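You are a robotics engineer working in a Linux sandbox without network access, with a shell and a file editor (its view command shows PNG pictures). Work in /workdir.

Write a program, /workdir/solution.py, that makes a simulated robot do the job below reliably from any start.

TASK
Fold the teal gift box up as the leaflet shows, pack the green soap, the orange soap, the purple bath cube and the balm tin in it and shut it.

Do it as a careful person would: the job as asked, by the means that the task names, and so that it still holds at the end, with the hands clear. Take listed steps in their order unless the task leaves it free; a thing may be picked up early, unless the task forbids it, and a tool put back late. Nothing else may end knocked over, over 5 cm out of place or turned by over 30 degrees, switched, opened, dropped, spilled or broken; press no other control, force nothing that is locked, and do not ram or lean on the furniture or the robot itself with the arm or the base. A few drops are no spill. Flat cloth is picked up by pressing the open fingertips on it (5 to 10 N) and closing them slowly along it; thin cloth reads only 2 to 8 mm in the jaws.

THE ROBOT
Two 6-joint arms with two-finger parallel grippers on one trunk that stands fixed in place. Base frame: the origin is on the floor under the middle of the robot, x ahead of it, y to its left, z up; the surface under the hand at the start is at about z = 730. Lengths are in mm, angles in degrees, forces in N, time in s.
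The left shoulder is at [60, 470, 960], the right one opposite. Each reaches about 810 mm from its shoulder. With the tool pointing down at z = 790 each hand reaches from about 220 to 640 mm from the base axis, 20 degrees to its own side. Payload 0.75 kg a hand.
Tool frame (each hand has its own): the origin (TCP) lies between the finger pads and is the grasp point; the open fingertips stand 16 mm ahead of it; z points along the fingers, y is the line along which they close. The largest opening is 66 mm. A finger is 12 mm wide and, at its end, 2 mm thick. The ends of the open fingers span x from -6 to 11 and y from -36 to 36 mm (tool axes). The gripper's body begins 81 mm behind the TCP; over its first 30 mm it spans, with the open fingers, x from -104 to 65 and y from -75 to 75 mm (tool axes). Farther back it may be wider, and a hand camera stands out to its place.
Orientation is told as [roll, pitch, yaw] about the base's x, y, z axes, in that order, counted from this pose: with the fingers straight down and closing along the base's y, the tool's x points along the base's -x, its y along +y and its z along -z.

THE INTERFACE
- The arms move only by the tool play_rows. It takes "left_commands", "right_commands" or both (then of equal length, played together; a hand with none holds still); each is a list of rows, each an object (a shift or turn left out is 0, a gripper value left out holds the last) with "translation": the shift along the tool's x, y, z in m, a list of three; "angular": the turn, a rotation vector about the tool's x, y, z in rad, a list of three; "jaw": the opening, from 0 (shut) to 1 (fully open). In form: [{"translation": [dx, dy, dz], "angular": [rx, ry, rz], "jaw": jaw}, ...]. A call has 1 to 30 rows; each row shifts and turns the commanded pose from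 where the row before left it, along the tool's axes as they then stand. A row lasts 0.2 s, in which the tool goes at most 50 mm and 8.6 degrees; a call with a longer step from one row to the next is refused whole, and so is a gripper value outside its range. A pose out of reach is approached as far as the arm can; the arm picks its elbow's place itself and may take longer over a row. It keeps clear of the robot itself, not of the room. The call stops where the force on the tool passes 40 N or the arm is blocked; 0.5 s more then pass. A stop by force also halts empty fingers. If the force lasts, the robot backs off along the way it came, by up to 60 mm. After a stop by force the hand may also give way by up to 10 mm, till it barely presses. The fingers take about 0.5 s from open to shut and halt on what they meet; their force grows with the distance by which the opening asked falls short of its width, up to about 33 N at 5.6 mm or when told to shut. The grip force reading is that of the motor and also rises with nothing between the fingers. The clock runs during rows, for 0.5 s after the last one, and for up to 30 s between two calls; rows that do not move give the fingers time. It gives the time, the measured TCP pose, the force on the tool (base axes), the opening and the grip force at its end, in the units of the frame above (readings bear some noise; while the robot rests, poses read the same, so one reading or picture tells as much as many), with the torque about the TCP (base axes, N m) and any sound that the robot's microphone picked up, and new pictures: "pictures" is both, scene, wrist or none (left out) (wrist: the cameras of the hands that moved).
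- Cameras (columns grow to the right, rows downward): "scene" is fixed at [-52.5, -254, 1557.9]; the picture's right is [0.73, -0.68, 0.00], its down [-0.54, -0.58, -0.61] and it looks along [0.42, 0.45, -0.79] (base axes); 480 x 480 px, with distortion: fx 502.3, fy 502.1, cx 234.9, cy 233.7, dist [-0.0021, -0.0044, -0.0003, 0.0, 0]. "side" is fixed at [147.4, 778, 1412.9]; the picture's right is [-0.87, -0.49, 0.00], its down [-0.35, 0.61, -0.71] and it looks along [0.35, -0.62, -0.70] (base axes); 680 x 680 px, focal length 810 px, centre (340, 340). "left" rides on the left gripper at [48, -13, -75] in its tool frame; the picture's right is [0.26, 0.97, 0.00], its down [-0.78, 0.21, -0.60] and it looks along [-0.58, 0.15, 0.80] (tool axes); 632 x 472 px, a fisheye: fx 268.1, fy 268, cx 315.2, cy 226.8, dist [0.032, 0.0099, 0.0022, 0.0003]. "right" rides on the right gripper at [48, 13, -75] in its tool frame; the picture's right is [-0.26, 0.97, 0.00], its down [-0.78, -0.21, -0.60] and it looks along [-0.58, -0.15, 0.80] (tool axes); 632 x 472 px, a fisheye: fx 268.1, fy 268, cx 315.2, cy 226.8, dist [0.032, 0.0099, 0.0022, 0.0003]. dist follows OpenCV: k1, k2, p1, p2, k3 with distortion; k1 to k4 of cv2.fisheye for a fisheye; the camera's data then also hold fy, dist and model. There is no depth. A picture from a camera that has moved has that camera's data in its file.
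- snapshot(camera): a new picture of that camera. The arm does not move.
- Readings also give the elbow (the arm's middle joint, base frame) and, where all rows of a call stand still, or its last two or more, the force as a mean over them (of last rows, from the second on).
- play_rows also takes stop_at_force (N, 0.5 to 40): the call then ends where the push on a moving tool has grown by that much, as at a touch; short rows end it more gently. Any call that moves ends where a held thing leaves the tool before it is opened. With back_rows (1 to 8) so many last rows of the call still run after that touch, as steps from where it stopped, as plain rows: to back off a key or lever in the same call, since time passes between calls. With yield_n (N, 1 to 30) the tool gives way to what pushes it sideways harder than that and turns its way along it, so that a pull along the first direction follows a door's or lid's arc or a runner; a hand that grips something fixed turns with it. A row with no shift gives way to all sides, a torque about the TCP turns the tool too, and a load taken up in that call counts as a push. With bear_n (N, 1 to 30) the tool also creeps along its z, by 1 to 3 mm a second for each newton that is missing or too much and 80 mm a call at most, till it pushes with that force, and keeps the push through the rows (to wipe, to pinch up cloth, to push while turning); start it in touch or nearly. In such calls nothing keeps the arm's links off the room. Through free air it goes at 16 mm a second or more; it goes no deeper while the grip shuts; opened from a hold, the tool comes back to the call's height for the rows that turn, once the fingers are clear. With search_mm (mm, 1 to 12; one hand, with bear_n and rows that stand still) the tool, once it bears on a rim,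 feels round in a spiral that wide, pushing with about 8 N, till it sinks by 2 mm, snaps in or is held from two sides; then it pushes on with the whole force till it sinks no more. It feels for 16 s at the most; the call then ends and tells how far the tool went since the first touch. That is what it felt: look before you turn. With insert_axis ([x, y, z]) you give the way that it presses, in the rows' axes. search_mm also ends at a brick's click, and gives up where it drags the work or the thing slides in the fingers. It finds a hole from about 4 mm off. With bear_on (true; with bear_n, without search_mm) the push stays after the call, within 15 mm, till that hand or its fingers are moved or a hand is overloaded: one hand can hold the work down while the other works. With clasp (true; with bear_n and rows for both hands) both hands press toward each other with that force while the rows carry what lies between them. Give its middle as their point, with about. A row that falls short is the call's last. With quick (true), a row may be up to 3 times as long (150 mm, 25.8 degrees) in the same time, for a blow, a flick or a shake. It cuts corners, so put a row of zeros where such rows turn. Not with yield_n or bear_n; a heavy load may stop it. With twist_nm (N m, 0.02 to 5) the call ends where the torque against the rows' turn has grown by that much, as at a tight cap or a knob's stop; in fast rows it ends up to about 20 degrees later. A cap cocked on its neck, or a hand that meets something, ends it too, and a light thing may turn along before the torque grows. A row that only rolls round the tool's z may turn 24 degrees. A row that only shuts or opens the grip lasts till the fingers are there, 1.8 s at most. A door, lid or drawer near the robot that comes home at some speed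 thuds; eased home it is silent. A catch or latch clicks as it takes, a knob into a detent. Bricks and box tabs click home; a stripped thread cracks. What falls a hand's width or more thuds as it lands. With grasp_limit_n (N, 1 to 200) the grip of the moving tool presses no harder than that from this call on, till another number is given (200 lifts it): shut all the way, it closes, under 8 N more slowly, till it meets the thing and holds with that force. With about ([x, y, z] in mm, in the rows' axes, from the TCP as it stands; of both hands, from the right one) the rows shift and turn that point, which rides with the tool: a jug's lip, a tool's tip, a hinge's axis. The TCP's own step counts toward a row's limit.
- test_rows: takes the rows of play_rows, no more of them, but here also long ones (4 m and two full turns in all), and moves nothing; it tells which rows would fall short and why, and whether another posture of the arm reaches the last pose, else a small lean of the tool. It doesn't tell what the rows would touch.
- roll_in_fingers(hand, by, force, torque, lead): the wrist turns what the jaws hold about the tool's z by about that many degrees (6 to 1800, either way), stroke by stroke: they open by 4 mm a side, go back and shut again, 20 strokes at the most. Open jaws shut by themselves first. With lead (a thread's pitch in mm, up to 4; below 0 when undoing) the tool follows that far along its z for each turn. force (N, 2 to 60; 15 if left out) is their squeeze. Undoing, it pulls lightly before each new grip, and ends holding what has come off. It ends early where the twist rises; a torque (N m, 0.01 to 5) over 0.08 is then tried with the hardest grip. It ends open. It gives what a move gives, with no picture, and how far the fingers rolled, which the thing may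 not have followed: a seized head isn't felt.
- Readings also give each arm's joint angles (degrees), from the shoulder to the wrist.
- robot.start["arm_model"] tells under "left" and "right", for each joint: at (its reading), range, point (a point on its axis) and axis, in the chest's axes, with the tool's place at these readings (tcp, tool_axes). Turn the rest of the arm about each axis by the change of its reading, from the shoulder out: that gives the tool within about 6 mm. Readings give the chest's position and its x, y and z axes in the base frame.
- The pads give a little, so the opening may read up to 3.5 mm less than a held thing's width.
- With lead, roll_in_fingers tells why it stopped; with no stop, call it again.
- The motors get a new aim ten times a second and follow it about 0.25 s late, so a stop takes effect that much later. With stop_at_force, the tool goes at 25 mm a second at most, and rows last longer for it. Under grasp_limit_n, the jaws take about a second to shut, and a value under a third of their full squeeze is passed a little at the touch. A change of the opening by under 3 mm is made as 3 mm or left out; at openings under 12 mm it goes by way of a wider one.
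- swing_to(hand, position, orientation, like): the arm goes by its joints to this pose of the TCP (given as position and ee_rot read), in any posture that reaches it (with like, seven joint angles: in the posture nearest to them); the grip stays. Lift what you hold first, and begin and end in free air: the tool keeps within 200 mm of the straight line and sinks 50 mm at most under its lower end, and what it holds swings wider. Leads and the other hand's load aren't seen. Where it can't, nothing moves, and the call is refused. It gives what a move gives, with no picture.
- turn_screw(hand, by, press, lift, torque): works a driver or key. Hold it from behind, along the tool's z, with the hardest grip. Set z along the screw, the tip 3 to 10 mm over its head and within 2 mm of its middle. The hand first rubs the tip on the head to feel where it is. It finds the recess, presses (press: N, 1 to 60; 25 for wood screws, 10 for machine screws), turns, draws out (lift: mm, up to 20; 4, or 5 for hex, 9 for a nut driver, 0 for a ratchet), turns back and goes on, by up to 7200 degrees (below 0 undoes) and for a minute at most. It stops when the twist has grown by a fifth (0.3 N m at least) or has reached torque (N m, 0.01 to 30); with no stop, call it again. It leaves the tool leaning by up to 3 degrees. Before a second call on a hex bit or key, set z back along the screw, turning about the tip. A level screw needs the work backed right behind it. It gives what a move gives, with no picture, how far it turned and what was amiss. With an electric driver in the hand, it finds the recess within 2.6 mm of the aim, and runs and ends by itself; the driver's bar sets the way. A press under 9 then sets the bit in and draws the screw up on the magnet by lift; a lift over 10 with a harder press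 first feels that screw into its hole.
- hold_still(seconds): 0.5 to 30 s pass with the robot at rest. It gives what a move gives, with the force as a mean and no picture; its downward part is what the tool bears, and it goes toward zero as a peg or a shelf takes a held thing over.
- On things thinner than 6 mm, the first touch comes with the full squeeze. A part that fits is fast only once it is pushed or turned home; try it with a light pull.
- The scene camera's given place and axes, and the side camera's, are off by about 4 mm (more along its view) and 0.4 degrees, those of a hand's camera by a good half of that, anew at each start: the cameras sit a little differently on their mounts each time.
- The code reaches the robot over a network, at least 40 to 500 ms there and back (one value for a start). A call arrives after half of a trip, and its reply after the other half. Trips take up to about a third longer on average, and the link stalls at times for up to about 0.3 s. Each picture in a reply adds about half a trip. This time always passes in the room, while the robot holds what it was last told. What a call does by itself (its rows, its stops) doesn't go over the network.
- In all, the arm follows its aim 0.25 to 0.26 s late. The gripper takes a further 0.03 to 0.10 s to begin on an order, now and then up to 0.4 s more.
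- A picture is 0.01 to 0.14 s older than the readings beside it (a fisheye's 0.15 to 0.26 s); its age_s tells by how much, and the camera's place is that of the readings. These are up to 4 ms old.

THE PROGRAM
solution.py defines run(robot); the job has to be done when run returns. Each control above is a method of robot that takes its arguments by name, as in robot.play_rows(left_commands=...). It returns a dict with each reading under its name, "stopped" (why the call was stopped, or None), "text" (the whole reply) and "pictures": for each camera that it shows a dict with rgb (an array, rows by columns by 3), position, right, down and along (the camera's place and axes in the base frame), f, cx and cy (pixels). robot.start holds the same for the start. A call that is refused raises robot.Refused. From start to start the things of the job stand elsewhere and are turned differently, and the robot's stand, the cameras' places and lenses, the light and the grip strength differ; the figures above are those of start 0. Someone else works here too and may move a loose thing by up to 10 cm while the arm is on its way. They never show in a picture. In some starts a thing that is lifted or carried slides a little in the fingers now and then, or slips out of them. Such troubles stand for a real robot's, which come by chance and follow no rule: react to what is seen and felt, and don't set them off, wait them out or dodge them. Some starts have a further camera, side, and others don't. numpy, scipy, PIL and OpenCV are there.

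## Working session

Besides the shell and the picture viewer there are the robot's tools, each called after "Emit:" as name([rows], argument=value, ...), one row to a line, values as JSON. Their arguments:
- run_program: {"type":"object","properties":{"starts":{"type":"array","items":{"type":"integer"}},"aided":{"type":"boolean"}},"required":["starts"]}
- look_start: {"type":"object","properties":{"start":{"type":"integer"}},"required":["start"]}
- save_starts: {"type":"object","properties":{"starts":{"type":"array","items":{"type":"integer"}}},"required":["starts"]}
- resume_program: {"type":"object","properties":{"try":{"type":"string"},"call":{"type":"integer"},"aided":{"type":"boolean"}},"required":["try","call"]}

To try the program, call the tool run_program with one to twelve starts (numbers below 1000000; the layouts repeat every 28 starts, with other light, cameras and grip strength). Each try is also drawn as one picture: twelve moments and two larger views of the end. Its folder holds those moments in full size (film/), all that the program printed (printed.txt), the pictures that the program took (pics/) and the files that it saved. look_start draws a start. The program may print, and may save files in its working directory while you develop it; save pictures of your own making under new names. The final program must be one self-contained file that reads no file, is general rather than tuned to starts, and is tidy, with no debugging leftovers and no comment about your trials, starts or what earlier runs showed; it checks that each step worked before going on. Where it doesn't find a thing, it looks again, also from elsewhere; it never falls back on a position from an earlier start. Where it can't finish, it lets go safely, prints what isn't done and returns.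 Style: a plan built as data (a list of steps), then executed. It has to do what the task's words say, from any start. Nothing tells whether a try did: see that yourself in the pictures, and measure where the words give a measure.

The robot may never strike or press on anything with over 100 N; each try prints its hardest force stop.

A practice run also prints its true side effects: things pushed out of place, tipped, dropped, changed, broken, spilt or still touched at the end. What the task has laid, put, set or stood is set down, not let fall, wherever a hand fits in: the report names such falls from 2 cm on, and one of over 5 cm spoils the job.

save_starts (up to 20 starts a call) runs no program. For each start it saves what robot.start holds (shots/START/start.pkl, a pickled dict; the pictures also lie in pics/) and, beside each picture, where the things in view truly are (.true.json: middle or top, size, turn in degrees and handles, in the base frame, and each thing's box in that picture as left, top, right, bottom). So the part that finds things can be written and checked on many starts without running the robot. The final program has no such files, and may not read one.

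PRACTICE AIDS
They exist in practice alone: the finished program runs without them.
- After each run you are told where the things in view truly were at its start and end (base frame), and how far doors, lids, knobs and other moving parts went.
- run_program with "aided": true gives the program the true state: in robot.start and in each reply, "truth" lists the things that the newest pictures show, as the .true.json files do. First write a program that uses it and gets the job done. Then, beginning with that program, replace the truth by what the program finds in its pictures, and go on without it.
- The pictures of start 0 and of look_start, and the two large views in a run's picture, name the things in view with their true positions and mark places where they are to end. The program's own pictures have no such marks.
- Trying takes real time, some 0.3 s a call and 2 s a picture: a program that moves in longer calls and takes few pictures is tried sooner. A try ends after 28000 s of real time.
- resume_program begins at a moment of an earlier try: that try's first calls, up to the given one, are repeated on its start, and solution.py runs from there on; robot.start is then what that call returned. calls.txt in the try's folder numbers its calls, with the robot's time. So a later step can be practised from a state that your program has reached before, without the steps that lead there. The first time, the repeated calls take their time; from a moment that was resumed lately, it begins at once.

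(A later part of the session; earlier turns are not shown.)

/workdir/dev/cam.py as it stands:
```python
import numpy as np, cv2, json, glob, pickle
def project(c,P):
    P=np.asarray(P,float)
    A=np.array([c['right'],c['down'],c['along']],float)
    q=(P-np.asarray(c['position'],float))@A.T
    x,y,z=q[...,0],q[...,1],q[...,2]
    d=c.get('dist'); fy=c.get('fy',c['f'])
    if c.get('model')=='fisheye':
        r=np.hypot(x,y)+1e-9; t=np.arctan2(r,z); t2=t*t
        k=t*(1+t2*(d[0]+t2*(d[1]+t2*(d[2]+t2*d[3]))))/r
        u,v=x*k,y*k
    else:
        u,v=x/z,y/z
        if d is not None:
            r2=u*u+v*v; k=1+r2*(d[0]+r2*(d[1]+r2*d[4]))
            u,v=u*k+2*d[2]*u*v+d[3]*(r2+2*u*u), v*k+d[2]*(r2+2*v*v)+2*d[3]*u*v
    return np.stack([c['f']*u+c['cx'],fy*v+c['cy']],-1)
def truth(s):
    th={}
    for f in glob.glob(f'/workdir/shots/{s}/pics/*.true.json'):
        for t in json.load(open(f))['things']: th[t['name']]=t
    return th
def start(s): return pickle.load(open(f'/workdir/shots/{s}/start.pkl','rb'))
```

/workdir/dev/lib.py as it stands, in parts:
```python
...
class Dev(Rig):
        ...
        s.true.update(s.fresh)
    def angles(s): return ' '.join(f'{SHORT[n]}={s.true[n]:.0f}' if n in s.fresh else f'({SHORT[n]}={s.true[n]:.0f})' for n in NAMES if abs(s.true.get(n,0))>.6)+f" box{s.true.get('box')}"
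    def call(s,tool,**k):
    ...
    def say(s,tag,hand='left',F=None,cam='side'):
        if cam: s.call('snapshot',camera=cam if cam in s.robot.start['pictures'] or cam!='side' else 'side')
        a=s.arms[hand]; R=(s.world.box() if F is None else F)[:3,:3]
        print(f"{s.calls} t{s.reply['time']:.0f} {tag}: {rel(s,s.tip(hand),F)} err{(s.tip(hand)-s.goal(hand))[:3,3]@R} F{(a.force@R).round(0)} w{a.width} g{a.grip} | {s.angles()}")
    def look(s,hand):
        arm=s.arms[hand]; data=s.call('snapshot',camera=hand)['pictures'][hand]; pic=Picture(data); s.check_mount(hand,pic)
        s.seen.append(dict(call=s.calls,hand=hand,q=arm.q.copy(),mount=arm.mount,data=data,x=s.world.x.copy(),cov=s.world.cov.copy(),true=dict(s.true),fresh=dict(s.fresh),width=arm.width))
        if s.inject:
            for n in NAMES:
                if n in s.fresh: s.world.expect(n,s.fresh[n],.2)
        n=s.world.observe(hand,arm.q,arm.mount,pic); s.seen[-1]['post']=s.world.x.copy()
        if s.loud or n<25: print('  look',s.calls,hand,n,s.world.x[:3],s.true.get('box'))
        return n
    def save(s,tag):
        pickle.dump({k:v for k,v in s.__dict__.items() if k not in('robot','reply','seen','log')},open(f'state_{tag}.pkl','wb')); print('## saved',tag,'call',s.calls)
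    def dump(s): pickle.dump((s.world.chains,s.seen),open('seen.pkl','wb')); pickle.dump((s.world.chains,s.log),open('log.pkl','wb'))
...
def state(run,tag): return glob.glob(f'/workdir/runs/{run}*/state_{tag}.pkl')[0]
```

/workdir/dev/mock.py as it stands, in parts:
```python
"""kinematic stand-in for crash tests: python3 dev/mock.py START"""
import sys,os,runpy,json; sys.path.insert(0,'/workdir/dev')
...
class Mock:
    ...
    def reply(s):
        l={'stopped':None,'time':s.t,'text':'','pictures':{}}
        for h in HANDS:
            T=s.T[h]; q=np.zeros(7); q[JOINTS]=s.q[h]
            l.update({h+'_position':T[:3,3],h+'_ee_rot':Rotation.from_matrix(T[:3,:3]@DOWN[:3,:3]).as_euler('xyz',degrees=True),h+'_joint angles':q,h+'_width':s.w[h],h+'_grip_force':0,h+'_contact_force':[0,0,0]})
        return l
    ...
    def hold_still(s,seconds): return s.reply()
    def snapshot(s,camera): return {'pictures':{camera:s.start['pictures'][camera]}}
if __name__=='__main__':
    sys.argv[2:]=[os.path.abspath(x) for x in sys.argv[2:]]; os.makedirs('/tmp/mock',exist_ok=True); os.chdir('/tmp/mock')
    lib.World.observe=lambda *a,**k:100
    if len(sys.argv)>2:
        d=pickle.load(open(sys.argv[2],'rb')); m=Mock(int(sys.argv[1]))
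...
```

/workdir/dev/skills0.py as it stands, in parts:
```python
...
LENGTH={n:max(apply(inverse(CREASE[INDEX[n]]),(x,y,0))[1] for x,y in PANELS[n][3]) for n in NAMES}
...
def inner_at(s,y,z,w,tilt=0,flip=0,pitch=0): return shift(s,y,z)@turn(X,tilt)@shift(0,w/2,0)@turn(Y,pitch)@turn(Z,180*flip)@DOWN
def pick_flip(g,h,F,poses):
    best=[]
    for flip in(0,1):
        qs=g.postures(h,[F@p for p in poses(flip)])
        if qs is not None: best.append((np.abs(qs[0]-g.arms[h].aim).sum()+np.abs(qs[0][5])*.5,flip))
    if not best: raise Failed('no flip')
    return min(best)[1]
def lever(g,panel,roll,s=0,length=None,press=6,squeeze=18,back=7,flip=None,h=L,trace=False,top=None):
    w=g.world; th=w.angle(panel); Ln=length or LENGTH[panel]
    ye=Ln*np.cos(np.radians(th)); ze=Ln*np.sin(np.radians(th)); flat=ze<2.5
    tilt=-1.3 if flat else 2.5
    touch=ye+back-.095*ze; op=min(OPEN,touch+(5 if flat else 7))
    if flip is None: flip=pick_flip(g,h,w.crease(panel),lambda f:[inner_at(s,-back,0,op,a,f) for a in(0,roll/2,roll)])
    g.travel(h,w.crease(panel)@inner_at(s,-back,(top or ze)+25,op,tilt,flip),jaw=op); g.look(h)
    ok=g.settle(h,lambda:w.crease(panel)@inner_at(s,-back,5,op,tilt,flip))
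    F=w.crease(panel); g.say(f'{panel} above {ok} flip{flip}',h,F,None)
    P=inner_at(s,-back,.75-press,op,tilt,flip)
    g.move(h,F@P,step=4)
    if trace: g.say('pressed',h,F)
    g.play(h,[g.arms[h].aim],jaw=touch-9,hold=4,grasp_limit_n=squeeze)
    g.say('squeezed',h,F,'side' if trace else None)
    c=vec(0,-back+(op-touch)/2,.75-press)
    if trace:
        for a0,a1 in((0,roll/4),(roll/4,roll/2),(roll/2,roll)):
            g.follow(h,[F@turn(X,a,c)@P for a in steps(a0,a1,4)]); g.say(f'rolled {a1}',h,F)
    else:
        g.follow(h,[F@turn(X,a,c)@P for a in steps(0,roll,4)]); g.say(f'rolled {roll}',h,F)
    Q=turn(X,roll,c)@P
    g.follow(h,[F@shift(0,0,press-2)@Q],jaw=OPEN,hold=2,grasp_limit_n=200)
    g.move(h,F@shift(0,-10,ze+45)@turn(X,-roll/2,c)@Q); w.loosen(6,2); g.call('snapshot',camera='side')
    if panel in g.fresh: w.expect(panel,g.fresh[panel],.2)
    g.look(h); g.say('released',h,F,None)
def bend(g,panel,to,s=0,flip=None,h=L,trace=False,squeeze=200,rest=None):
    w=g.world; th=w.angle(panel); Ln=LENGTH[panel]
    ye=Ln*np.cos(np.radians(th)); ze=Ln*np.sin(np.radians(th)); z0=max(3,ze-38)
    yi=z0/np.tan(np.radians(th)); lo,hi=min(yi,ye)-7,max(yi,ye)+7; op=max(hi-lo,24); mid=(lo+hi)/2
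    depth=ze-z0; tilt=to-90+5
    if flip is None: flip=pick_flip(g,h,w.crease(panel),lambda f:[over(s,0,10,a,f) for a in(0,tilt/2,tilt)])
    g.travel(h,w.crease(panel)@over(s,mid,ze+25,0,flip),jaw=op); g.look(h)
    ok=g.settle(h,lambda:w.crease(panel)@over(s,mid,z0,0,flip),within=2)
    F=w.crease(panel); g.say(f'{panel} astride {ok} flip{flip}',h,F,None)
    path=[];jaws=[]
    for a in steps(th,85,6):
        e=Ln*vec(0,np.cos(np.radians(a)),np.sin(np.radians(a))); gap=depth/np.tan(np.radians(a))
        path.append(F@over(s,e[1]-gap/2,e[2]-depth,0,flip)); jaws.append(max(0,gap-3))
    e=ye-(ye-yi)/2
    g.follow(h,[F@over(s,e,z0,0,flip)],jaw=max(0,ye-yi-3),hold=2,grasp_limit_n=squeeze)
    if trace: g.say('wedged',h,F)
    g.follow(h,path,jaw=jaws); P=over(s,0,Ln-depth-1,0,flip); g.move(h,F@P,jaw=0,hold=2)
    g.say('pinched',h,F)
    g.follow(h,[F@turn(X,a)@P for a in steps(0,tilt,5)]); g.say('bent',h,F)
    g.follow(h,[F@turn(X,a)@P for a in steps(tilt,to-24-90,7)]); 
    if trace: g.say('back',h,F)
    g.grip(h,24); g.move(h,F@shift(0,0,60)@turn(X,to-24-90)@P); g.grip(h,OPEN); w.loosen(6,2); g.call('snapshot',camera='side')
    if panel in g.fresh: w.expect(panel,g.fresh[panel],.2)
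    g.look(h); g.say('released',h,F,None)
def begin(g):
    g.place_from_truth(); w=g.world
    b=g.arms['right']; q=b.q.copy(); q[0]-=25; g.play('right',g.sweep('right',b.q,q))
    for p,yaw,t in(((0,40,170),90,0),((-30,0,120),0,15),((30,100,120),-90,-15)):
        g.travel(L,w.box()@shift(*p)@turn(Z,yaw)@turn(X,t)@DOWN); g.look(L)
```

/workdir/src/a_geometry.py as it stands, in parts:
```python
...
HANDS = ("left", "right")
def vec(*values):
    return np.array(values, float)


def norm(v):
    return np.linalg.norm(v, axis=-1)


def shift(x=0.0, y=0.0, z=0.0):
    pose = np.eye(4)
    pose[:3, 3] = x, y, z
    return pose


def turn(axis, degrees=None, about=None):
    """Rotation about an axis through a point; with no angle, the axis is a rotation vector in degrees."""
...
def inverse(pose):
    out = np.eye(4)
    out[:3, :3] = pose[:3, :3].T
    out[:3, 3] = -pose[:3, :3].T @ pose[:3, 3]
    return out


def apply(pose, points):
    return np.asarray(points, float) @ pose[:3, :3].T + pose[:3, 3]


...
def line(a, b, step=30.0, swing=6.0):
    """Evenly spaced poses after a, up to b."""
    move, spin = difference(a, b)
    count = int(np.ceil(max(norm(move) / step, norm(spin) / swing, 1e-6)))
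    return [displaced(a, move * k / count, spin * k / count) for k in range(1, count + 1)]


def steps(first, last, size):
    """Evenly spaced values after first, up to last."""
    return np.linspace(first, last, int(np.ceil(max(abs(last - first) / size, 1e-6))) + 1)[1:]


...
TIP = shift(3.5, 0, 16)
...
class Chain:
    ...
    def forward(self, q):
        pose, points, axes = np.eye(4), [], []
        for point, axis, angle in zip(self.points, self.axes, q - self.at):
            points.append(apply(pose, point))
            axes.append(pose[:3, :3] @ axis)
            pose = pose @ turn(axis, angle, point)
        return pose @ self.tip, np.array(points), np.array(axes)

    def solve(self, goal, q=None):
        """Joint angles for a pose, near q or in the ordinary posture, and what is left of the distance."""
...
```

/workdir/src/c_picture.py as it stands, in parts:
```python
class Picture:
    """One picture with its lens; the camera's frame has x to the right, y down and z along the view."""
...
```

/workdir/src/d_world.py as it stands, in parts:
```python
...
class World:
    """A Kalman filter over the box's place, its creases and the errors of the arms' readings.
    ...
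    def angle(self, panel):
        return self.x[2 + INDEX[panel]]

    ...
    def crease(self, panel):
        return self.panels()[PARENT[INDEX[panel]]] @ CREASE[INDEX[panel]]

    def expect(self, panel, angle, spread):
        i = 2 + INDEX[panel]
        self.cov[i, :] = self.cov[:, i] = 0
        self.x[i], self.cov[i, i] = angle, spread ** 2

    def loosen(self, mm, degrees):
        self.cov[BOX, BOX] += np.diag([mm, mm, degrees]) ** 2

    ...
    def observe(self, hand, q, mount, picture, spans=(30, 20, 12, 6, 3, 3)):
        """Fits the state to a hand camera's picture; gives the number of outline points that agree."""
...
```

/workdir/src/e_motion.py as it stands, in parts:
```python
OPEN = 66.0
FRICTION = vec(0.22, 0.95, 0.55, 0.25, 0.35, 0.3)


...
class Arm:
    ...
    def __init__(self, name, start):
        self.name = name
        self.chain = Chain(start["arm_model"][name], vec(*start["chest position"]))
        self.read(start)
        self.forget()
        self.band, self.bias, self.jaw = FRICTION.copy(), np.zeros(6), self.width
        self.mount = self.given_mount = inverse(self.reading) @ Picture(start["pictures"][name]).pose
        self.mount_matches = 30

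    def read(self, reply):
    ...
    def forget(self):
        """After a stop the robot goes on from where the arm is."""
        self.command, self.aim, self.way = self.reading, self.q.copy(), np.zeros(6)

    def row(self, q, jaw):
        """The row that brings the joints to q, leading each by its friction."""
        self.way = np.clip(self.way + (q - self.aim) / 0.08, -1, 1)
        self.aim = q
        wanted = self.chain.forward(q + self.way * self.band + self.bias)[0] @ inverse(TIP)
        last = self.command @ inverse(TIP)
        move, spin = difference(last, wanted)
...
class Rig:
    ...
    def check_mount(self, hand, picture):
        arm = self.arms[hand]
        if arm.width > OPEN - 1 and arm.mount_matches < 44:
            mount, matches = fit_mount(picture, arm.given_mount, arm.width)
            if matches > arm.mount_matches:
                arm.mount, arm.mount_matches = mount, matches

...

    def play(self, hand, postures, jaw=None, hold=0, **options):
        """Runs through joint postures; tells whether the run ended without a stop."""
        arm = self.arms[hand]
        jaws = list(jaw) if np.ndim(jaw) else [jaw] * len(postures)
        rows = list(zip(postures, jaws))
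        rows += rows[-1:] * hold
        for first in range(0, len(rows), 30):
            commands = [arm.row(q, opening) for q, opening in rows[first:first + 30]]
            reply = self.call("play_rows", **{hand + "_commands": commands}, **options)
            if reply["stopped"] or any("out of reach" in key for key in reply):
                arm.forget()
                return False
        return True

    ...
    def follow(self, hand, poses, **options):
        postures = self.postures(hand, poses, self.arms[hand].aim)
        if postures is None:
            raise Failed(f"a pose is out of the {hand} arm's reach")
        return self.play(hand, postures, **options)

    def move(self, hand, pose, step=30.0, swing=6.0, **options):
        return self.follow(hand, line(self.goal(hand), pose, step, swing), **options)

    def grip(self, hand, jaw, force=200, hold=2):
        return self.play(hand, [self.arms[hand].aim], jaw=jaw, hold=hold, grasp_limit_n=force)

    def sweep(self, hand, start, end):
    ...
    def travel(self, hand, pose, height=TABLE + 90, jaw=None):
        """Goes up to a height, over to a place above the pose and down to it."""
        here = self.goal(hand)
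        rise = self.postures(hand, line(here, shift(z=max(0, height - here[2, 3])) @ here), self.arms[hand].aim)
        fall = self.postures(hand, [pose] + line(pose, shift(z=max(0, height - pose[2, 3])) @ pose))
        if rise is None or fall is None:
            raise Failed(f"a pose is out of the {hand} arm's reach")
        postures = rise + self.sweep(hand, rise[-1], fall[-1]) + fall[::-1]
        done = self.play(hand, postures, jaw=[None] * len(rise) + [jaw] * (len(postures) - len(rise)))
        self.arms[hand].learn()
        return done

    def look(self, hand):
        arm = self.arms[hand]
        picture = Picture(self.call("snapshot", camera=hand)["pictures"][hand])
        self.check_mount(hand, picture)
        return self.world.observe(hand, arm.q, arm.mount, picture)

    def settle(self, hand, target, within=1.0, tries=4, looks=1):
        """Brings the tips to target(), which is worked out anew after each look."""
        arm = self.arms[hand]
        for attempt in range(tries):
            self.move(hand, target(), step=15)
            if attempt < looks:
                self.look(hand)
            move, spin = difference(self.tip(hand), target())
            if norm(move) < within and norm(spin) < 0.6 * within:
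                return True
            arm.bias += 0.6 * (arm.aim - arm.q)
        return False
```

Emit:
resume_program(try="013_start19", call=7)

```text
start 19: the program ran to its end; ended at 78 s after 52 calls; force stops 0; side effects: none; picture: runs/015_start19/film.png
truly, at the start (base frame, mm): teal gift box middle [380.0, 225.0, 731.0], turned -8.0 degrees; green soap middle [463.0, -88.0, 747.0], turned -146.0 degrees; teal gift box inside top [380.0, 226.0, 732.0], turned -8.0 degrees; orange soap middle [346.0, -58.0, 747.0], turned -153.0 degrees; purple bath cube middle [388.0, -131.0, 747.0], turned -144.0 degrees; balm tin middle [421.0, -15.0, 747.0], turned -150.0 degrees; teal gift box front wall middle [368.0, 139.0, 731.0], turned to -0.0 degrees (shut 90.0, open 0.0); teal gift box wall top middle [364.0, 110.0, 731.0], turned to -0.0 degrees (shut 90.0, open 0.0); teal gift box inner wall middle [360.0, 81.0, 731.0], turned to 0.0 degrees (shut 90.0, open 0.0); teal gift box right front ear middle [485.0, 123.0, 731.0], turned to -0.0 degrees (shut 90.0, open 0.0); teal gift box right side middle [497.0, 209.0, 731.0], turned to -0.0 degrees (shut 90.0, open 0.0); teal gift box left front ear middle [251.0, 155.0, 731.0], turned to -0.0 degrees (shut 90.0, open 0.0); teal gift box left side middle [263.0, 241.0, 731.0], turned to -0.0 degrees (shut 90.0, open 0.0); teal gift box back wall middle [392.0, 311.0, 731.0], turned to -0.0 degrees (shut 90.0, open 0.0); bamboo soap board middle [404.0, -73.0, 734.0], turned -150.0 degrees; teal gift box right back ear middle [508.0, 294.0, 731.0], turned to 0.0 degrees (shut 90.0, open 0.0)
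truly, at the end (base frame, mm): teal gift box middle [380.0, 225.0, 731.0], turned -8.0 degrees; green soap middle [463.0, -88.0, 747.0], turned -146.0 degrees; teal gift box inside top [380.0, 226.0, 732.0], turned -8.0 degrees; orange soap middle [346.0, -58.0, 747.0], turned -153.0 degrees; purple bath cube middle [388.0, -131.0, 747.0], turned -144.0 degrees; balm tin middle [421.0, -15.0, 747.0], turned -150.0 degrees; teal gift box lid flap middle [414.0, 471.0, 731.0], turned to -0.0 degrees (shut 90.0, open 0.0); teal gift box left lid wing middle [297.0, 411.0, 731.0], turned to 0.0 degrees (shut 90.0, open 0.0); teal gift box lid middle [403.0, 393.0, 731.0], turned to -0.0 degrees (shut 90.0, open 0.0); teal gift box left back ear middle [275.0, 326.0, 731.0], turned to 0.0 degrees (shut 90.0, open 0.0); teal gift box back wall middle [392.0, 311.0, 731.0], turned to -0.0 degrees (shut 90.0, open 0.0); teal gift box right lid wing middle [510.0, 382.0, 731.0], turned to 0.0 degrees (shut 90.0, open 0.0); small yellow t-shirt middle [607.0, 679.0, 758.0], its own corners (two of the hem, then the upper outer ends) [[544.0, 697.0, 732.0], [573.0, 610.0, 732.0], [603.0, 583.0, 731.0], [563.0, 761.0, 731.0]], the middle of its top edge [707.0, 658.0, 732.0], 20% lying open; bamboo soap board middle [404.0, -73.0, 734.0], turned -150.0 degrees; teal gift box left side middle [263.0, 241.0, 731.0], turned to -0.0 degrees (shut 90.0, open 0.0); teal gift box right back ear middle [508.0, 294.0, 731.0], turned to 0.0 degrees (shut 90.0, open 0.0)
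truly, parts that move: teal gift box front wall turns from 90 (shut) to 0 (open) degrees: -0 at the start, -0 to -0 on the way, -0 at the end; teal gift box wall top turns from 90 (shut) to 0 (open) degrees: -0 at the start, -0 to -0 on the way, -0 at the end; teal gift box inner wall turns from 90 (shut) to 0 (open) degrees: 0 at the start, 0 to 0 on the way, 0 at the end; teal gift box right front ear turns from 90 (shut) to 0 (open) degrees: -0 at the start, -0 to -0 on the way, -0 at the end; teal gift box right side turns from 90 (shut) to 0 (open) degrees: -0 at the start, -0 to -0 on the way, -0 at the end; teal gift box left front ear turns from 90 (shut) to 0 (open) degrees: -0 at the start, -0 to -0 on the way, -0 at the end; teal gift box left side turns from 90 (shut) to 0 (open) degrees: -0 at the start, -0 to -0 on the way, -0 at the end; teal gift box back wall turns from 90 (shut) to 0 (open) degrees: -0 at the start, -0 to -0 on the way, -0 at the end
resumed 7
pic [-0.   1.9 -1. ] 0.206 [0.8 0.7 0. ]
pic [-0.1  1.9 -1.2] 0.216 [0.8 0.7 0. ]
pic [-0.1  1.8 -1.3] 0.212 [0.8 0.7 0. ]
[-0.9 -0.5 -1.5]
[ 0.   1.3  0.6  0.2 -0.  -0. ]
[-7.  -1.7 26.9] [286.2 596.4 730.6]
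```

```bash
cd /workdir/dev; python3 - <<'E'
from lib import *
ch,log=pickle.load(open(glob.glob('../runs/015*/log.pkl')[0],'rb')); c=ch['left']
np.set_printoptions(precision=2)
for l in log:
    tip,pts,ax=c.forward(l['q']); tcp=(tip@inverse(TIP))[:3,3]
    l['tau']=np.cross(ax,(tcp-pts)/1000)@l['F']+ax@l['M']; l['d']=l['cmd']-l['q']; l['z']=tip[2,3]
for j in(0,3,4,5):
    ls=[l for l in log if l['tag']==f'j{j}']; q0=ls[-1]['aim'][j]
    print(j,'q',np.array([l['q'][j]-q0 for l in ls])); print('  lag',np.array([l['d'][j] for l in ls])); print('  tau',np.array([l['tau'][j] for l in ls]))
print(ls[0]['d'],ls[0]['tau'],ls[0]['F'],ls[0]['M'])
E
```

```text
0 q [0.45 0.42 0.74 0.74 0.68 0.51 0.32 0.32 0.35 0.44 0.36]
  lag [-0.45  0.07  0.25  0.76  0.07 -0.51 -0.82 -1.31 -1.85 -1.19 -0.36]
  tau [-0.17 -1.81 -2.81 -3.74 -2.16 -0.12  0.71  1.59  2.71  1.51 -0.26]
3 q [3.26 3.81 4.37 5.74 4.66 3.55 2.45 1.62 0.78 1.32 2.98]
  lag [-3.26 -2.82 -2.39 -2.74 -3.16 -3.55 -3.44 -3.59 -3.78 -2.82 -2.98]
  tau [-0.23 -0.4  -0.49 -0.59 -0.07  0.16  0.14  0.27  0.47 -0.28 -0.35]
4 q [-0.36 -0.35  0.24  0.38  0.25  0.14 -0.14 -0.43 -0.23 -0.12  0.26]
  lag [ 0.36  1.01  1.08  1.62  0.75 -0.14 -0.52 -0.89 -1.77 -0.88 -0.26]
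  tau [-0.05 -1.07 -1.22 -1.43 -0.75  0.44  0.95  1.8   0.69  0.35 -0.29]
5 q [-2.91 -1.98 -0.61  0.19 -1.02 -2.48 -3.32 -5.25 -6.93 -4.9  -2.15]
  lag [2.91 3.3  3.25 3.81 3.02 2.48 2.   2.61 2.93 2.9  2.15]
  tau [ 0.02 -0.16 -0.15 -0.16 -0.01  0.2   0.06  0.06  0.06  0.    0.04]
[-0.32  1.78  0.09 -3.22 -0.41  2.91] [ 0.14 -0.29  0.2   0.05 -0.08  0.02] [-0.9 -1.2  0.9] [ 0.2  -0.29  0.02]
```

```bash
cd /workdir; python3 - <<'E'
p='src/e_motion.py'; s=open(p).read()
s=s.replace('''FRICTION = vec(0.22, 0.95, 0.55, 0.25, 0.35, 0.3)
''','''FRICTION = vec(0.22, 0.95, 0.42, 0.22, 0.32, 0.3)  # degrees by which each joint trails its command
STIFFNESS = vec(2.4, 4.6, 4.0, 0.7, 1.1, 0.3)  # N m per degree
''')
s=s.replace("self.band, self.bias, self.jaw = FRICTION.copy(), np.zeros(6), self.width","self.band, self.bias, self.jaw = FRICTION.copy(), vec(0, -0.2, 0, 0, 0, 0), self.width")
s=s.replace('''        self.command, self.aim, self.way = self.reading, self.q.copy(), np.zeros(6)

    def row(self, q, jaw):
        """The row that brings the joints to q, leading each by its friction."""
        self.way = np.clip(self.way + (q - self.aim) / 0.08, -1, 1)
        self.aim = q
        wanted = self.chain.forward(q + self.way * self.band + self.bias)[0] @ inverse(TIP)
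''','''        self.command, self.aim, self.way, self.push = self.reading, self.q.copy(), np.zeros(6), np.zeros(3)

    def row(self, q, jaw, push, finger):
        """The row that brings the joints to q, leading each by its friction and by its share of the push."""
        self.way = np.clip(self.way + (q - self.aim) / 0.08, -1, 1)
        self.aim = q
        self.push = self.push + (push - self.push) * min(1.0, 9.0 / (norm(push - self.push) + 1e-9))
        tip, points, axes = self.chain.forward(q)
        torque = np.cross(axes, apply(tip, Y * finger) - points) @ self.push / 1000
        wanted = self.chain.forward(q + self.way * self.band + self.bias + torque / STIFFNESS)[0] @ inverse(TIP)
''')
s=s.replace('''    def play(self, hand, postures, jaw=None, hold=0, **options):
        """Runs through joint postures; tells whether the run ended without a stop."""
''','''    def play(self, hand, postures, jaw=None, hold=0, push=(0, 0, 0), finger=0.0, **options):
        """Runs through joint postures; tells whether the run ended without a stop.

        The push is a force that the tips are to exert, at the place finger along their closing line.
        """
''')
s=s.replace("commands = [arm.row(q, opening) for","commands = [arm.row(q, opening, vec(*push), finger) for")
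s=s.replace('''        picture = Picture(self.call("snapshot", camera=hand)["pictures"][hand])
        self.check_mount(hand, picture)
        return self.world.observe(hand, arm.q, arm.mount, picture)
''','''        picture = self.picture(hand)
        return self.world.observe(hand, arm.q, arm.mount, picture)
''')
s=s.replace('''    def look(self, hand):
''','''    def picture(self, hand):
        """A picture from the hand once it has come to rest; the picture's place renews the readings."""
        arm = self.arms[hand]
        time.sleep(0.3)
        self.shot = self.call("snapshot", camera=hand)["pictures"][hand]
        picture = Picture(self.shot)
        arm.reading = picture.pose @ inverse(arm.given_mount)
        arm.q = arm.chain.solve(arm.reading, arm.q)[0]
        self.check_mount(hand, picture)
        return picture

    def look(self, hand):
''')
s=s.replace("self.move(hand, target(), step=15)","self.move(hand, target(), step=10, hold=2)")
s=s.replace("""    def grip(self, hand, jaw, force=200, hold=2):
        return self.play(hand, [self.arms[hand].aim], jaw=jaw, hold=hold, grasp_limit_n=force)
""","""    def stay(self, hand, hold=2, **options):
        return self.play(hand, [self.arms[hand].aim], hold=hold, **options)
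""")
s=s.replace("done = self.play(hand, postures, jaw=[None] * len(rise) + [jaw] * (len(postures) - len(rise)))","done = self.play(hand, postures, jaw=[None] * len(rise) + [jaw] * (len(postures) - len(rise)), hold=1)")
open(p,'w').write(s)
p='src/a_geometry.py'; s=open(p).read(); s="import time\n\n"+s; open(p,'w').write(s)
p='dev/lib.py'; s=open(p).read()
s=s.replace("arm=s.arms[hand]; data=s.call('snapshot',camera=hand)['pictures'][hand]; pic=Picture(data); s.check_mount(hand,pic)","arm=s.arms[hand]; pic=s.picture(hand); data=s.shot")
s=s.replace("'seen','log')","'seen','log','shot')")
s=s.replace('''+f" box{s.true.get('box')}"''','''+(" box %d %d %d y%d t%d"%(*s.true['box'][0],*s.true['box'][1:]))''')
open(p,'w').write(s)
p='dev/mock.py'; s=open(p).read()
s=s.replace("def snapshot(s,camera): return {'pictures':{camera:s.start['pictures'][camera]}}","""def snapshot(s,camera):
        d=dict(s.start['pictures'][camera])
        if camera in HANDS:
            C=s.T[camera]@TIP@s.arm[camera].given_mount; d.update(position=C[:3,3],right=C[:3,0],down=C[:3,1],along=C[:3,2])
        return {'pictures':{camera:d}}""").replace("lib.World.observe=","time.sleep=lambda t:0; lib.World.observe=")
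open(p,'w').write(s)

p='dev/skills0.py'; s=open(p).read()
a=s.index('def lever'); b=s.index('def bend')
s=s[:a]+'''def refresh(g,h,panels,F=None,tag='released'):
    w=g.world; w.loosen(6,2); g.call('snapshot',camera='side')
    for p in panels:
        if p in g.fresh: w.expect(p,g.fresh[p],.2)
    g.look(h); g.say(tag,h,F,None)
def lever(g,panel,roll,s=0,length=None,press=22,squeeze=12,back=7,flip=None,h=L,trace=False,top=None):
    w=g.world; th=w.angle(panel); Ln=length or LENGTH[panel]
    ye=Ln*np.cos(np.radians(th)); ze=Ln*np.sin(np.radians(th)); flat=ze<2
    tilt=-1.5 if flat else min(2.5,-1.5+(ze-2)*.6)
    touch=ye+back-.095*ze; op=min(OPEN,touch+(5 if flat else 7))
    if flip is None: flip=pick_flip(g,h,w.crease(panel),lambda f:[inner_at(s,-back,0,op,a,f) for a in(0,roll/2,roll)])
    sg=1 if flip else -1
    g.travel(h,w.crease(panel)@inner_at(s,-back,(top or ze)+20,op,tilt,flip),jaw=op); g.look(h)
    ok=g.settle(h,lambda:w.crease(panel)@inner_at(s,-back,5,op,tilt,flip),within=1.3)
    F=w.crease(panel); g.say(f'{panel} above {ok} flip{flip}',h,F,None)
    P=inner_at(s,-back,.75,op,tilt,flip)
    g.move(h,F@P,step=2,push=(0,0,-14 if flat else -press),finger=0 if flat else sg*op/2,hold=2)
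    if trace: g.say('pressed',h,F)
    g.stay(h,jaw=touch-9,hold=2,grasp_limit_n=18 if flat else squeeze,push=(0,0,-14 if flat else -press),finger=0 if flat else sg*op/2)
    g.say('squeezed',h,F,'side' if trace else None)
    c=vec(0,-back+(op-g.arms[h].width)/2,.75)
    for a0,a1 in((0,roll/4),(roll/4,roll/2),(roll/2,roll)) if trace else ((0,roll),):
        g.follow(h,[F@turn(X,a,c)@P for a in steps(a0,a1,4)],push=(0,0,-press),finger=sg*touch/2,grasp_limit_n=squeeze); g.say(f'rolled {a1}',h,F)
    Q=turn(X,roll,c)@P
    g.follow(h,[F@turn(X,a,c)@P for a in steps(roll,roll-15,8)],push=(0,0,-press/2),finger=sg*touch/2); Q=turn(X,roll-15,c)@P
    g.stay(h,jaw=OPEN,grasp_limit_n=200)
    g.move(h,F@shift(0,-5,ze+40)@Q); refresh(g,h,[panel],F)
'''+s[b:]
s=s.replace("g.grip(h,24);","g.stay(h,jaw=24);").replace("g.grip(h,OPEN); w.loosen(6,2); g.call('snapshot',camera='side')\n    if panel in g.fresh: w.expect(panel,g.fresh[panel],.2)\n    g.look(h); g.say('released',h,F,None)","g.stay(h,jaw=OPEN); refresh(g,h,[panel],F)")
open(p,'w').write(s)
E
cat > solution.py <<'E'
import sys; sys.path.insert(0,'/workdir/dev')
from skills0 import *
def run(robot):
    g=Dev(robot); w=g.world
    try:
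        begin(g); g.save('a')
        for panel in('right side','left side'):
            for i in range(3):
                if w.angle(panel)<25: lever(g,panel,40,trace=panel=='right side')
            g.save(panel[0]+'1')
            if w.angle(panel)>=20: bend(g,panel,110,trace=True)
            g.save(panel[0]+'2')
    finally: g.dump()
E
python3 dev/mock.py 19 2>&1 | cut -c1-150 | tail -3
```

```text
105 t98 released: [-2.1 13.4 59.3] [ -22.4   -0.7 -179.8] err[-2.1 -5.5  8.3] F[0. 0. 0.] w66.0 g0.0 |  box 380 225 731 y-8 t0
## saved l1 call 105
## saved l2 call 105
```

Emit:
run_program(starts=[19], aided=true)

```text
start 19: the program ran to its end; ended at 152 s after 137 calls; force stops 0; side effects: none; picture: runs/016_start19/film.png
truly, at the start (base frame, mm): teal gift box middle [380.0, 225.0, 731.0], turned -8.0 degrees; green soap middle [463.0, -88.0, 747.0], turned -146.0 degrees; teal gift box inside top [380.0, 226.0, 732.0], turned -8.0 degrees; orange soap middle [346.0, -58.0, 747.0], turned -153.0 degrees; purple bath cube middle [388.0, -131.0, 747.0], turned -144.0 degrees; balm tin middle [421.0, -15.0, 747.0], turned -150.0 degrees; teal gift box front wall middle [368.0, 139.0, 731.0], turned to -0.0 degrees (shut 90.0, open 0.0); teal gift box wall top middle [364.0, 110.0, 731.0], turned to -0.0 degrees (shut 90.0, open 0.0); teal gift box inner wall middle [360.0, 81.0, 731.0], turned to 0.0 degrees (shut 90.0, open 0.0); teal gift box right front ear middle [485.0, 123.0, 731.0], turned to -0.0 degrees (shut 90.0, open 0.0); teal gift box right side middle [497.0, 209.0, 731.0], turned to -0.0 degrees (shut 90.0, open 0.0); teal gift box left front ear middle [251.0, 155.0, 731.0], turned to -0.0 degrees (shut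 90.0, open 0.0); teal gift box left side middle [263.0, 241.0, 731.0], turned to -0.0 degrees (shut 90.0, open 0.0); teal gift box back wall middle [392.0, 311.0, 731.0], turned to -0.0 degrees (shut 90.0, open 0.0); bamboo soap board middle [404.0, -73.0, 734.0], turned -150.0 degrees; teal gift box right back ear middle [508.0, 294.0, 731.0], turned to 0.0 degrees (shut 90.0, open 0.0)
truly, at the end (base frame, mm): teal gift box middle [342.0, 237.0, 731.0], turned -9.0 degrees; green soap middle [463.0, -88.0, 747.0], turned -146.0 degrees; teal gift box inside top [342.0, 238.0, 732.0], turned -9.0 degrees; orange soap middle [346.0, -58.0, 747.0], turned -153.0 degrees; purple bath cube middle [388.0, -131.0, 747.0], turned -144.0 degrees; balm tin middle [421.0, -15.0, 747.0], turned -150.0 degrees; teal gift box left side middle [226.0, 256.0, 731.0], turned to 0.8 degrees (shut 90.0, open 0.0); teal gift box left front ear middle [212.0, 171.0, 732.0], turned to 0.9 degrees (shut 90.0, open 0.0); teal gift box left back ear middle [240.0, 341.0, 731.0], turned to 0.1 degrees (shut 90.0, open 0.0); teal gift box front wall middle [328.0, 152.0, 731.0], turned to 0.7 degrees (shut 90.0, open 0.0); teal gift box back wall middle [356.0, 323.0, 731.0], turned to 0.0 degrees (shut 90.0, open 0.0); teal gift box wall top middle [323.0, 123.0, 732.0], turned to -0.0 degrees (shut 90.0, open 0.0); teal gift box inner wall middle [319.0, 94.0, 732.0], turned to -0.0 degrees (shut 90.0, open 0.0); teal gift box left lid wing middle [264.0, 425.0, 731.0], turned to 0.5 degrees (shut 90.0, open 0.0); teal gift box lid middle [370.0, 405.0, 731.0], turned to -0.0 degrees (shut 90.0, open 0.0); teal gift box right side middle [447.0, 220.0, 754.0], turned to 56.7 degrees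 (shut 90.0, open 0.0)
truly, parts that move: teal gift box front wall turns from 90 (shut) to 0 (open) degrees: -0 at the start, -0 to 0.9 on the way, 0.7 at the end; teal gift box wall top turns from 90 (shut) to 0 (open) degrees: -0 at the start, -0 to -0 on the way, -0 at the end; teal gift box inner wall turns from 90 (shut) to 0 (open) degrees: 0 at the start, 0 to 0 on the way, -0 at the end; teal gift box right front ear turns from 90 (shut) to 0 (open) degrees: -0 at the start, -0 to 0.2 on the way, 0.2 at the end; teal gift box right side turns from 90 (shut) to 0 (open) degrees: -0 at the start, -0 to 113.4 on the way, 56.7 at the end; teal gift box left front ear turns from 90 (shut) to 0 (open) degrees: -0 at the start, -0 to 0.9 on the way, 0.9 at the end; teal gift box left side turns from 90 (shut) to 0 (open) degrees: -0 at the start, -0 to 0.8 on the way, 0.8 at the end; teal gift box back wall turns from 90 (shut) to 0 (open) degrees: -0 at the start, -0.4 to 0.1 on the way, 0 at the end
77.3] [  1.9  -0.7 179.6] err[0. 0. 0.] F[-2.  1.  3.] w52.2 g0.1 | rs=57 ls=1 lfe=1 fw=1 box 342 237 731 y-9 t0
!! 115 None {'left hand out of reach, approached as far as the arm can': "row 1 (row 1: the arm would meet the robot's body; short by 37.0 mm and 3.0 degrees)"}
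116 t134 rolled 40: [-4.2 27.5 66.7] [  1.5  -0.5 179.6] err[0. 0. 0.] F[-2. -1.  4.] w52.2 g0.0 | rs=57 ls=1 lfe=1 fw=1 box 342 237 731 y-9 t0
121 t138 released: [ 0.5 22.3 49.3] [ -23.8    0.5 -179.7] err[ 0.5  3.5 -2.4] F[ 0.  2. -6.] w65.9 g0.1 | rs=57 ls=1 lfe=1 fw=1 box 342 237 731 y-9 t0
!! 122 None {'left hand out of reach, approached as far as the arm can': "row 8 (row 8: the arm would meet the robot's body; short by 19.0 mm and 1.0 degrees)"}
!! 124 None {'left hand out of reach, approached as far as the arm can': "row 1 (row 1: the arm would meet the robot's body; short by 14.0 mm and 1.0 degrees)"}
!! 126 None {'left hand out of reach, approached as far as the arm can': "row 1 (row 1: the arm would meet the robot's body; short by 14.0 mm and 0.0 degrees)"}
!! 127 None {'left hand out of reach, approached as far as the arm can': "row 1 (row 1: the arm would meet the robot's body; short by 15.0 mm and 0.0 degrees)"}
!! 128 None {'left hand out of reach, approached as far as the arm can': "row 1 (row 1: the arm would meet the robot's body; short by 14.0 mm and 0.0 degrees)"}
128 t145 left side above False flip1: [-5.2 30.2 80.4] [   1.8   -0.5 -179.6] err[0. 0. 0.] F[0. 1. 2.] w65.9 g0.1 | rs=57 ls=1 lfe=1 fw=1 box 342 237 731 y-9 t0
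!! 129 None {'left hand out of reach, approached as far as the arm can': "row 1 (row 1: the arm would meet the robot's body; short by 13.0 mm and 1.0 degrees)"}
!! 130 None {'left hand out of reach, approached as far as the arm can': "row 1 (row 1: the arm would meet the robot's body; short by 7.0 mm and 0.0 degrees)"}
130 t147 squeezed: [-5.1 30.  80.2] [   1.9   -0.5 -179.7] err[0. 0. 0.] F[3. 1. 1.] w52.2 g0.1 | rs=57 ls=1 lfe=1 fw=1 box 342 237 731 y-9 t0
!! 131 None {'left hand out of reach, approached as far as the arm can': "row 1 (row 1: the arm would meet the robot's body; short by 36.0 mm and 2.0 degrees)"}
132 t148 rolled 40: [-5.9 30.4 70. ] [   1.3   -0.4 -179.7] err[0. 0. 0.] F[-1. -1.  4.] w52.2 g0.0 | rs=57 ls=1 lfe=1 fw=1 box 342 237 731 y-9 t0
137 t151 released: [-2.2 20.7 47.7] [-23.7   0.2 179.9] err[-2.2  1.9 -4.1] F[ 0.  3. -6.] w65.9 g0.0 | rs=57 ls=1 lfe=1 fw=1 box 342 237 731 y-9 t0
## saved l1 call 137
## saved l2 call 137
```

```bash
cd /workdir; head -32 runs/016*/printed.txt | cut -c1-170
```

```text
## saved a call 7
14 t25 right side above False flip0: [ 1.1 23.9  0.6] [-1.7  0.   0. ] err[ 1.1 -2.1 -3.5] F[0. 1. 0.] w65.9 g0.1 |  box 380 225 731 y-8 t0
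16 t26 pressed: [ 0.5 23.6 -0.1] [-1.9  0.  -0.2] err[ 0.5 -2.4  0. ] F[ -4. -10.  15.] w65.9 g0.2 |  box 380 225 731 y-8 t0
18 t28 squeezed: [ 0.2 23.7  0. ] [-1.9  0.  -0.1] err[ 0.2 -2.3  0.1] F[ 4.  9. 19.] w55.5 g10.0 |  box 378 225 731 y-8 t0
20 t30 rolled 10.0: [-0.2 23.1  5.3] [ 8.  0. -0.] err[-0.1 -2.6  0.4] F[ 6. 11. 10.] w55.1 g9.4 | rs=11 box 378 225 731 y-8 t0
22 t31 rolled 20.0: [-1.4 21.3 10. ] [17.7 -0.1  0.8] err[-1.3 -3.3  0.4] F[ 6. 13.  9.] w54.0 g6.0 | rs=20 box 377 225 731 y-7 t0
24 t33 rolled 40: [-2.4 15.3 17.3] [37.3 -1.3  1.3] err[-2.3 -4.7 -0.8] F[1. 6. 8.] w50.0 g0.2 | rs=10 box 377 224 731 y-7 t0
29 t37 released: [-4.5 20.  54.1] [23.3  0.2 -0. ] err[-4.6  1.3  2.2] F[ 4.  9. -6.] w65.9 g0.0 | rs=10 box 376 227 731 y-7 t0
36 t46 right side above True flip0: [ 0.6 27.1  6.6] [2.7 0.  0.1] err[0.6 1.1 0.2] F[2. 4. 2.] w65.9 g0.1 | rs=10 box 376 227 731 y-7 t0
38 t48 pressed: [ 0.7 26.   2.5] [ 2.6 -0.3  0.1] err[0.7 0.  0.3] F[-1.  1. 28.] w65.9 g0.0 | rs=10 box 376 227 731 y-7 t0
40 t54 squeezed: [ 1.2 23.8  2.1] [ 2.3 -0.4 -0.2] err[ 1.2 -2.2 -0.1] F[ -6. -13.  26.] w59.2 g12.7 | rs=10 box 378 227 731 y-7 t0
42 t56 rolled 10.0: [ 0.2 21.1  7. ] [12.5 -0.4  0. ] err[ 0.1 -4.3 -0.5] F[ 4. 11. 12.] w52.9 g5.7 | rs=20 box 373 228 731 y-7 t0
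44 t58 rolled 20.0: [-0.8 17.9 11.5] [22.  -0.6  0.4] err[-0.8 -5.9 -0.8] F[ 5. 12. 10.] w52.2 g4.4 | rs=29 box 371 228 731 y-7 t0
46 t60 rolled 40: [-1.8 12.  19. ] [41.1 -1.2  0.5] err[-1.9 -6.2 -2. ] F[-2.  6. 23.] w51.4 g5.8 | rs=48 box 369 227 731 y-6 t0
!! 47 stopped in row 2 (left hand): the held thing left the tool; the commanded pose is now the measured one {}
51 t65 released: [-3.5 14.1 61.9] [27.   0.4 -0.8] err[-3.6 -3.6 -1.9] F[ 5.  9. -6.] w65.9 g0.1 | rs=16 box 366 229 731 y-7 t0
56 t72 right side above True flip0: [ 0.1 24.4  6.7] [2.5 0.  0.1] err[ 0.1 -0.9  0.2] F[ -7. -10.   2.] w65.9 g0.1 | rs=16 box 366 229 731 y-7 t0
58 t74 pressed: [-0.2 23.6  2.5] [ 2.3 -0.   0. ] err[-0.2 -1.7  0.3] F[-1.  1. 29.] w65.9 g0.1 | rs=16 box 366 229 731 y-7 t0
60 t80 squeezed: [ 0.1 22.2  2.1] [2.2 0.1 0. ] err[ 0.1 -3.1 -0.1] F[-5. -8. 29.] w60.3 g10.1 | rs=16 box 368 228 731 y-7 t0
62 t82 rolled 10.0: [ 0.1 21.3  6.9] [12.4 -0.3  0.5] err[ 0.1 -3.4 -0.6] F[ 3.  9. 10.] w50.0 g5.7 | rs=26 box 362 229 731 y-7 t0
64 t83 rolled 20.0: [-0.3 18.7 11. ] [21.9 -0.3  0.6] err[-0.3 -4.4 -1.4] F[ 4. 12.  9.] w49.6 g4.1 | rs=36 box 361 229 731 y-7 t0
66 t85 rolled 40: [-1.2 12.1 18.7] [41.  -1.4  1. ] err[-1.2 -5.3 -2.6] F[-3.  4. 22.] w49.6 g3.4 | rs=55 box 359 227 731 y-5 t0
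!! 67 stopped in row 2 (left hand): the held thing left the tool; the commanded pose is now the measured one {}
71 t89 released: [ 0.3 17.1 71.8] [27.8 -0.2 -0.4] err[0.3 0.  2.2] F[ 0.  2. -5.] w65.9 g0.1 | rs=24 box 356 231 731 y-8 t0
## saved r1 call 71
75 t95 right side astride True flip0: [-0.8 28.7  3. ] [ 0.1 -0.1 -0.4] err[-0.6  0.8 -0.2] F[-3. -8.  3.] w57.0 g0.1 | rs=24 box 356 231 731 y-8 t0
77 t97 wedged: [ 2.2 28.3  3.5] [ 0.4 -0.3 -0.2] err[2.2 0.4 0.5] F[-4. -8.  5.] w41.8 g5.2 | rs=24 box 359 230 731 y-8 t0
80 t101 pinched: [ 3.9 -0.7 34.7] [ 0.3 -0.  -0.1] err[ 3.9 -0.7  0.9] F[ 6. 12. -4.] w1.5 g12.2 | rs=89 box 356 229 731 y-8 t0
82 t103 bent: [  2.9 -14.8  33.5] [25.1 -0.3  0.3] err[ 2.9 -0.6  2.7] F[ 6.  8. -5.] w1.5 g12.1 | rs=113 ls=1 box 356 229 732 y-7 t1
84 t105 back: [ 1.5  1.8 35.1] [-3.6 -0.1 -0.4] err[ 1.5 -0.5  1.3] F[ -5. -11.   2.] w1.5 g12.3 | rs=86 ls=1 fw=1 box 357 233 731 y-8 t0
89 t109 released: [-1.2  3.1 93.6] [-3.7 -0.1 -0.3] err[-1.4  0.3  0.2] F[ 0. -1. -6.] w65.9 g0.2 | rs=57 ls=1 fw=1 box 342 237 731 y-9 t0
## saved r2 call 89
```

```bash
cd /workdir; python3 - <<'E'
p='dev/skills0.py'; s=open(p).read()
s=s.replace("trace=False,squeeze=200,rest=None):","trace=False,squeeze=200,rest=None,wait=0):")
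s=s.replace("""g.say('bent',h,F)
""","""g.say('bent',h,F); print('   M',vec(*g.reply[h+'_torque'])@F[:3,:3]*100)
    if wait: g.call('hold_still',seconds=wait)
    rest=rest or th+5
""")
s=s.replace("""g.follow(h,[F@turn(X,a)@P for a in steps(tilt,to-24-90,7)]); 
    if trace: g.say('back',h,F)
    g.stay(h,jaw=24); g.move(h,F@shift(0,0,60)@turn(X,to-24-90)@P);""","""g.follow(h,[F@turn(X,a)@P for a in steps(tilt,0,7)])
    if trace: g.say('back',h,F); print('   M',vec(*g.reply[h+'_torque'])@F[:3,:3]*100)
    g.stay(h,jaw=30); g.move(h,F@shift(0,14,0)@P,jaw=60,hold=2); g.move(h,F@shift(0,14,60)@P);""")
s=s.replace("    g.say('pinched',h,F)\n","    if trace: g.say('pinched',h,F)\n").replace("F=w.crease(panel); g.say(f'{panel} astride {ok} flip{flip}',h,F,None)","F=w.crease(panel)")
open(p,'w').write(s)
E
cat > solution.py <<'E'
import sys; sys.path.insert(0,'/workdir/dev')
from skills0 import *
def run(robot):
    g=Dev(robot,state('016','r2')); w=g.world; p='right side'
    try:
        bend(g,p,110,trace=True,wait=20)
        bend(g,p,110)
        bend(g,p,125)
        bend(g,p,125)
        bend(g,p,138,trace=True)
        g.save('x')
        g.call('hold_still',seconds=25); g.say('later')
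    finally: g.dump()
E
python3 dev/mock.py 19 runs/016_start19/state_r2.pkl 2>&1 | cut -c1-150 | tail -3
```

```text
    g.follow(h,[F@turn(X,a)@P for a in steps(0,tilt,5)]); g.say('bent',h,F); print('   M',vec(*g.reply[h+'_torque'])@F[:3,:3]*100)
                                                                                               ~~~~~~~^^^^^^^^^^^^^
KeyError: 'left_torque'
```

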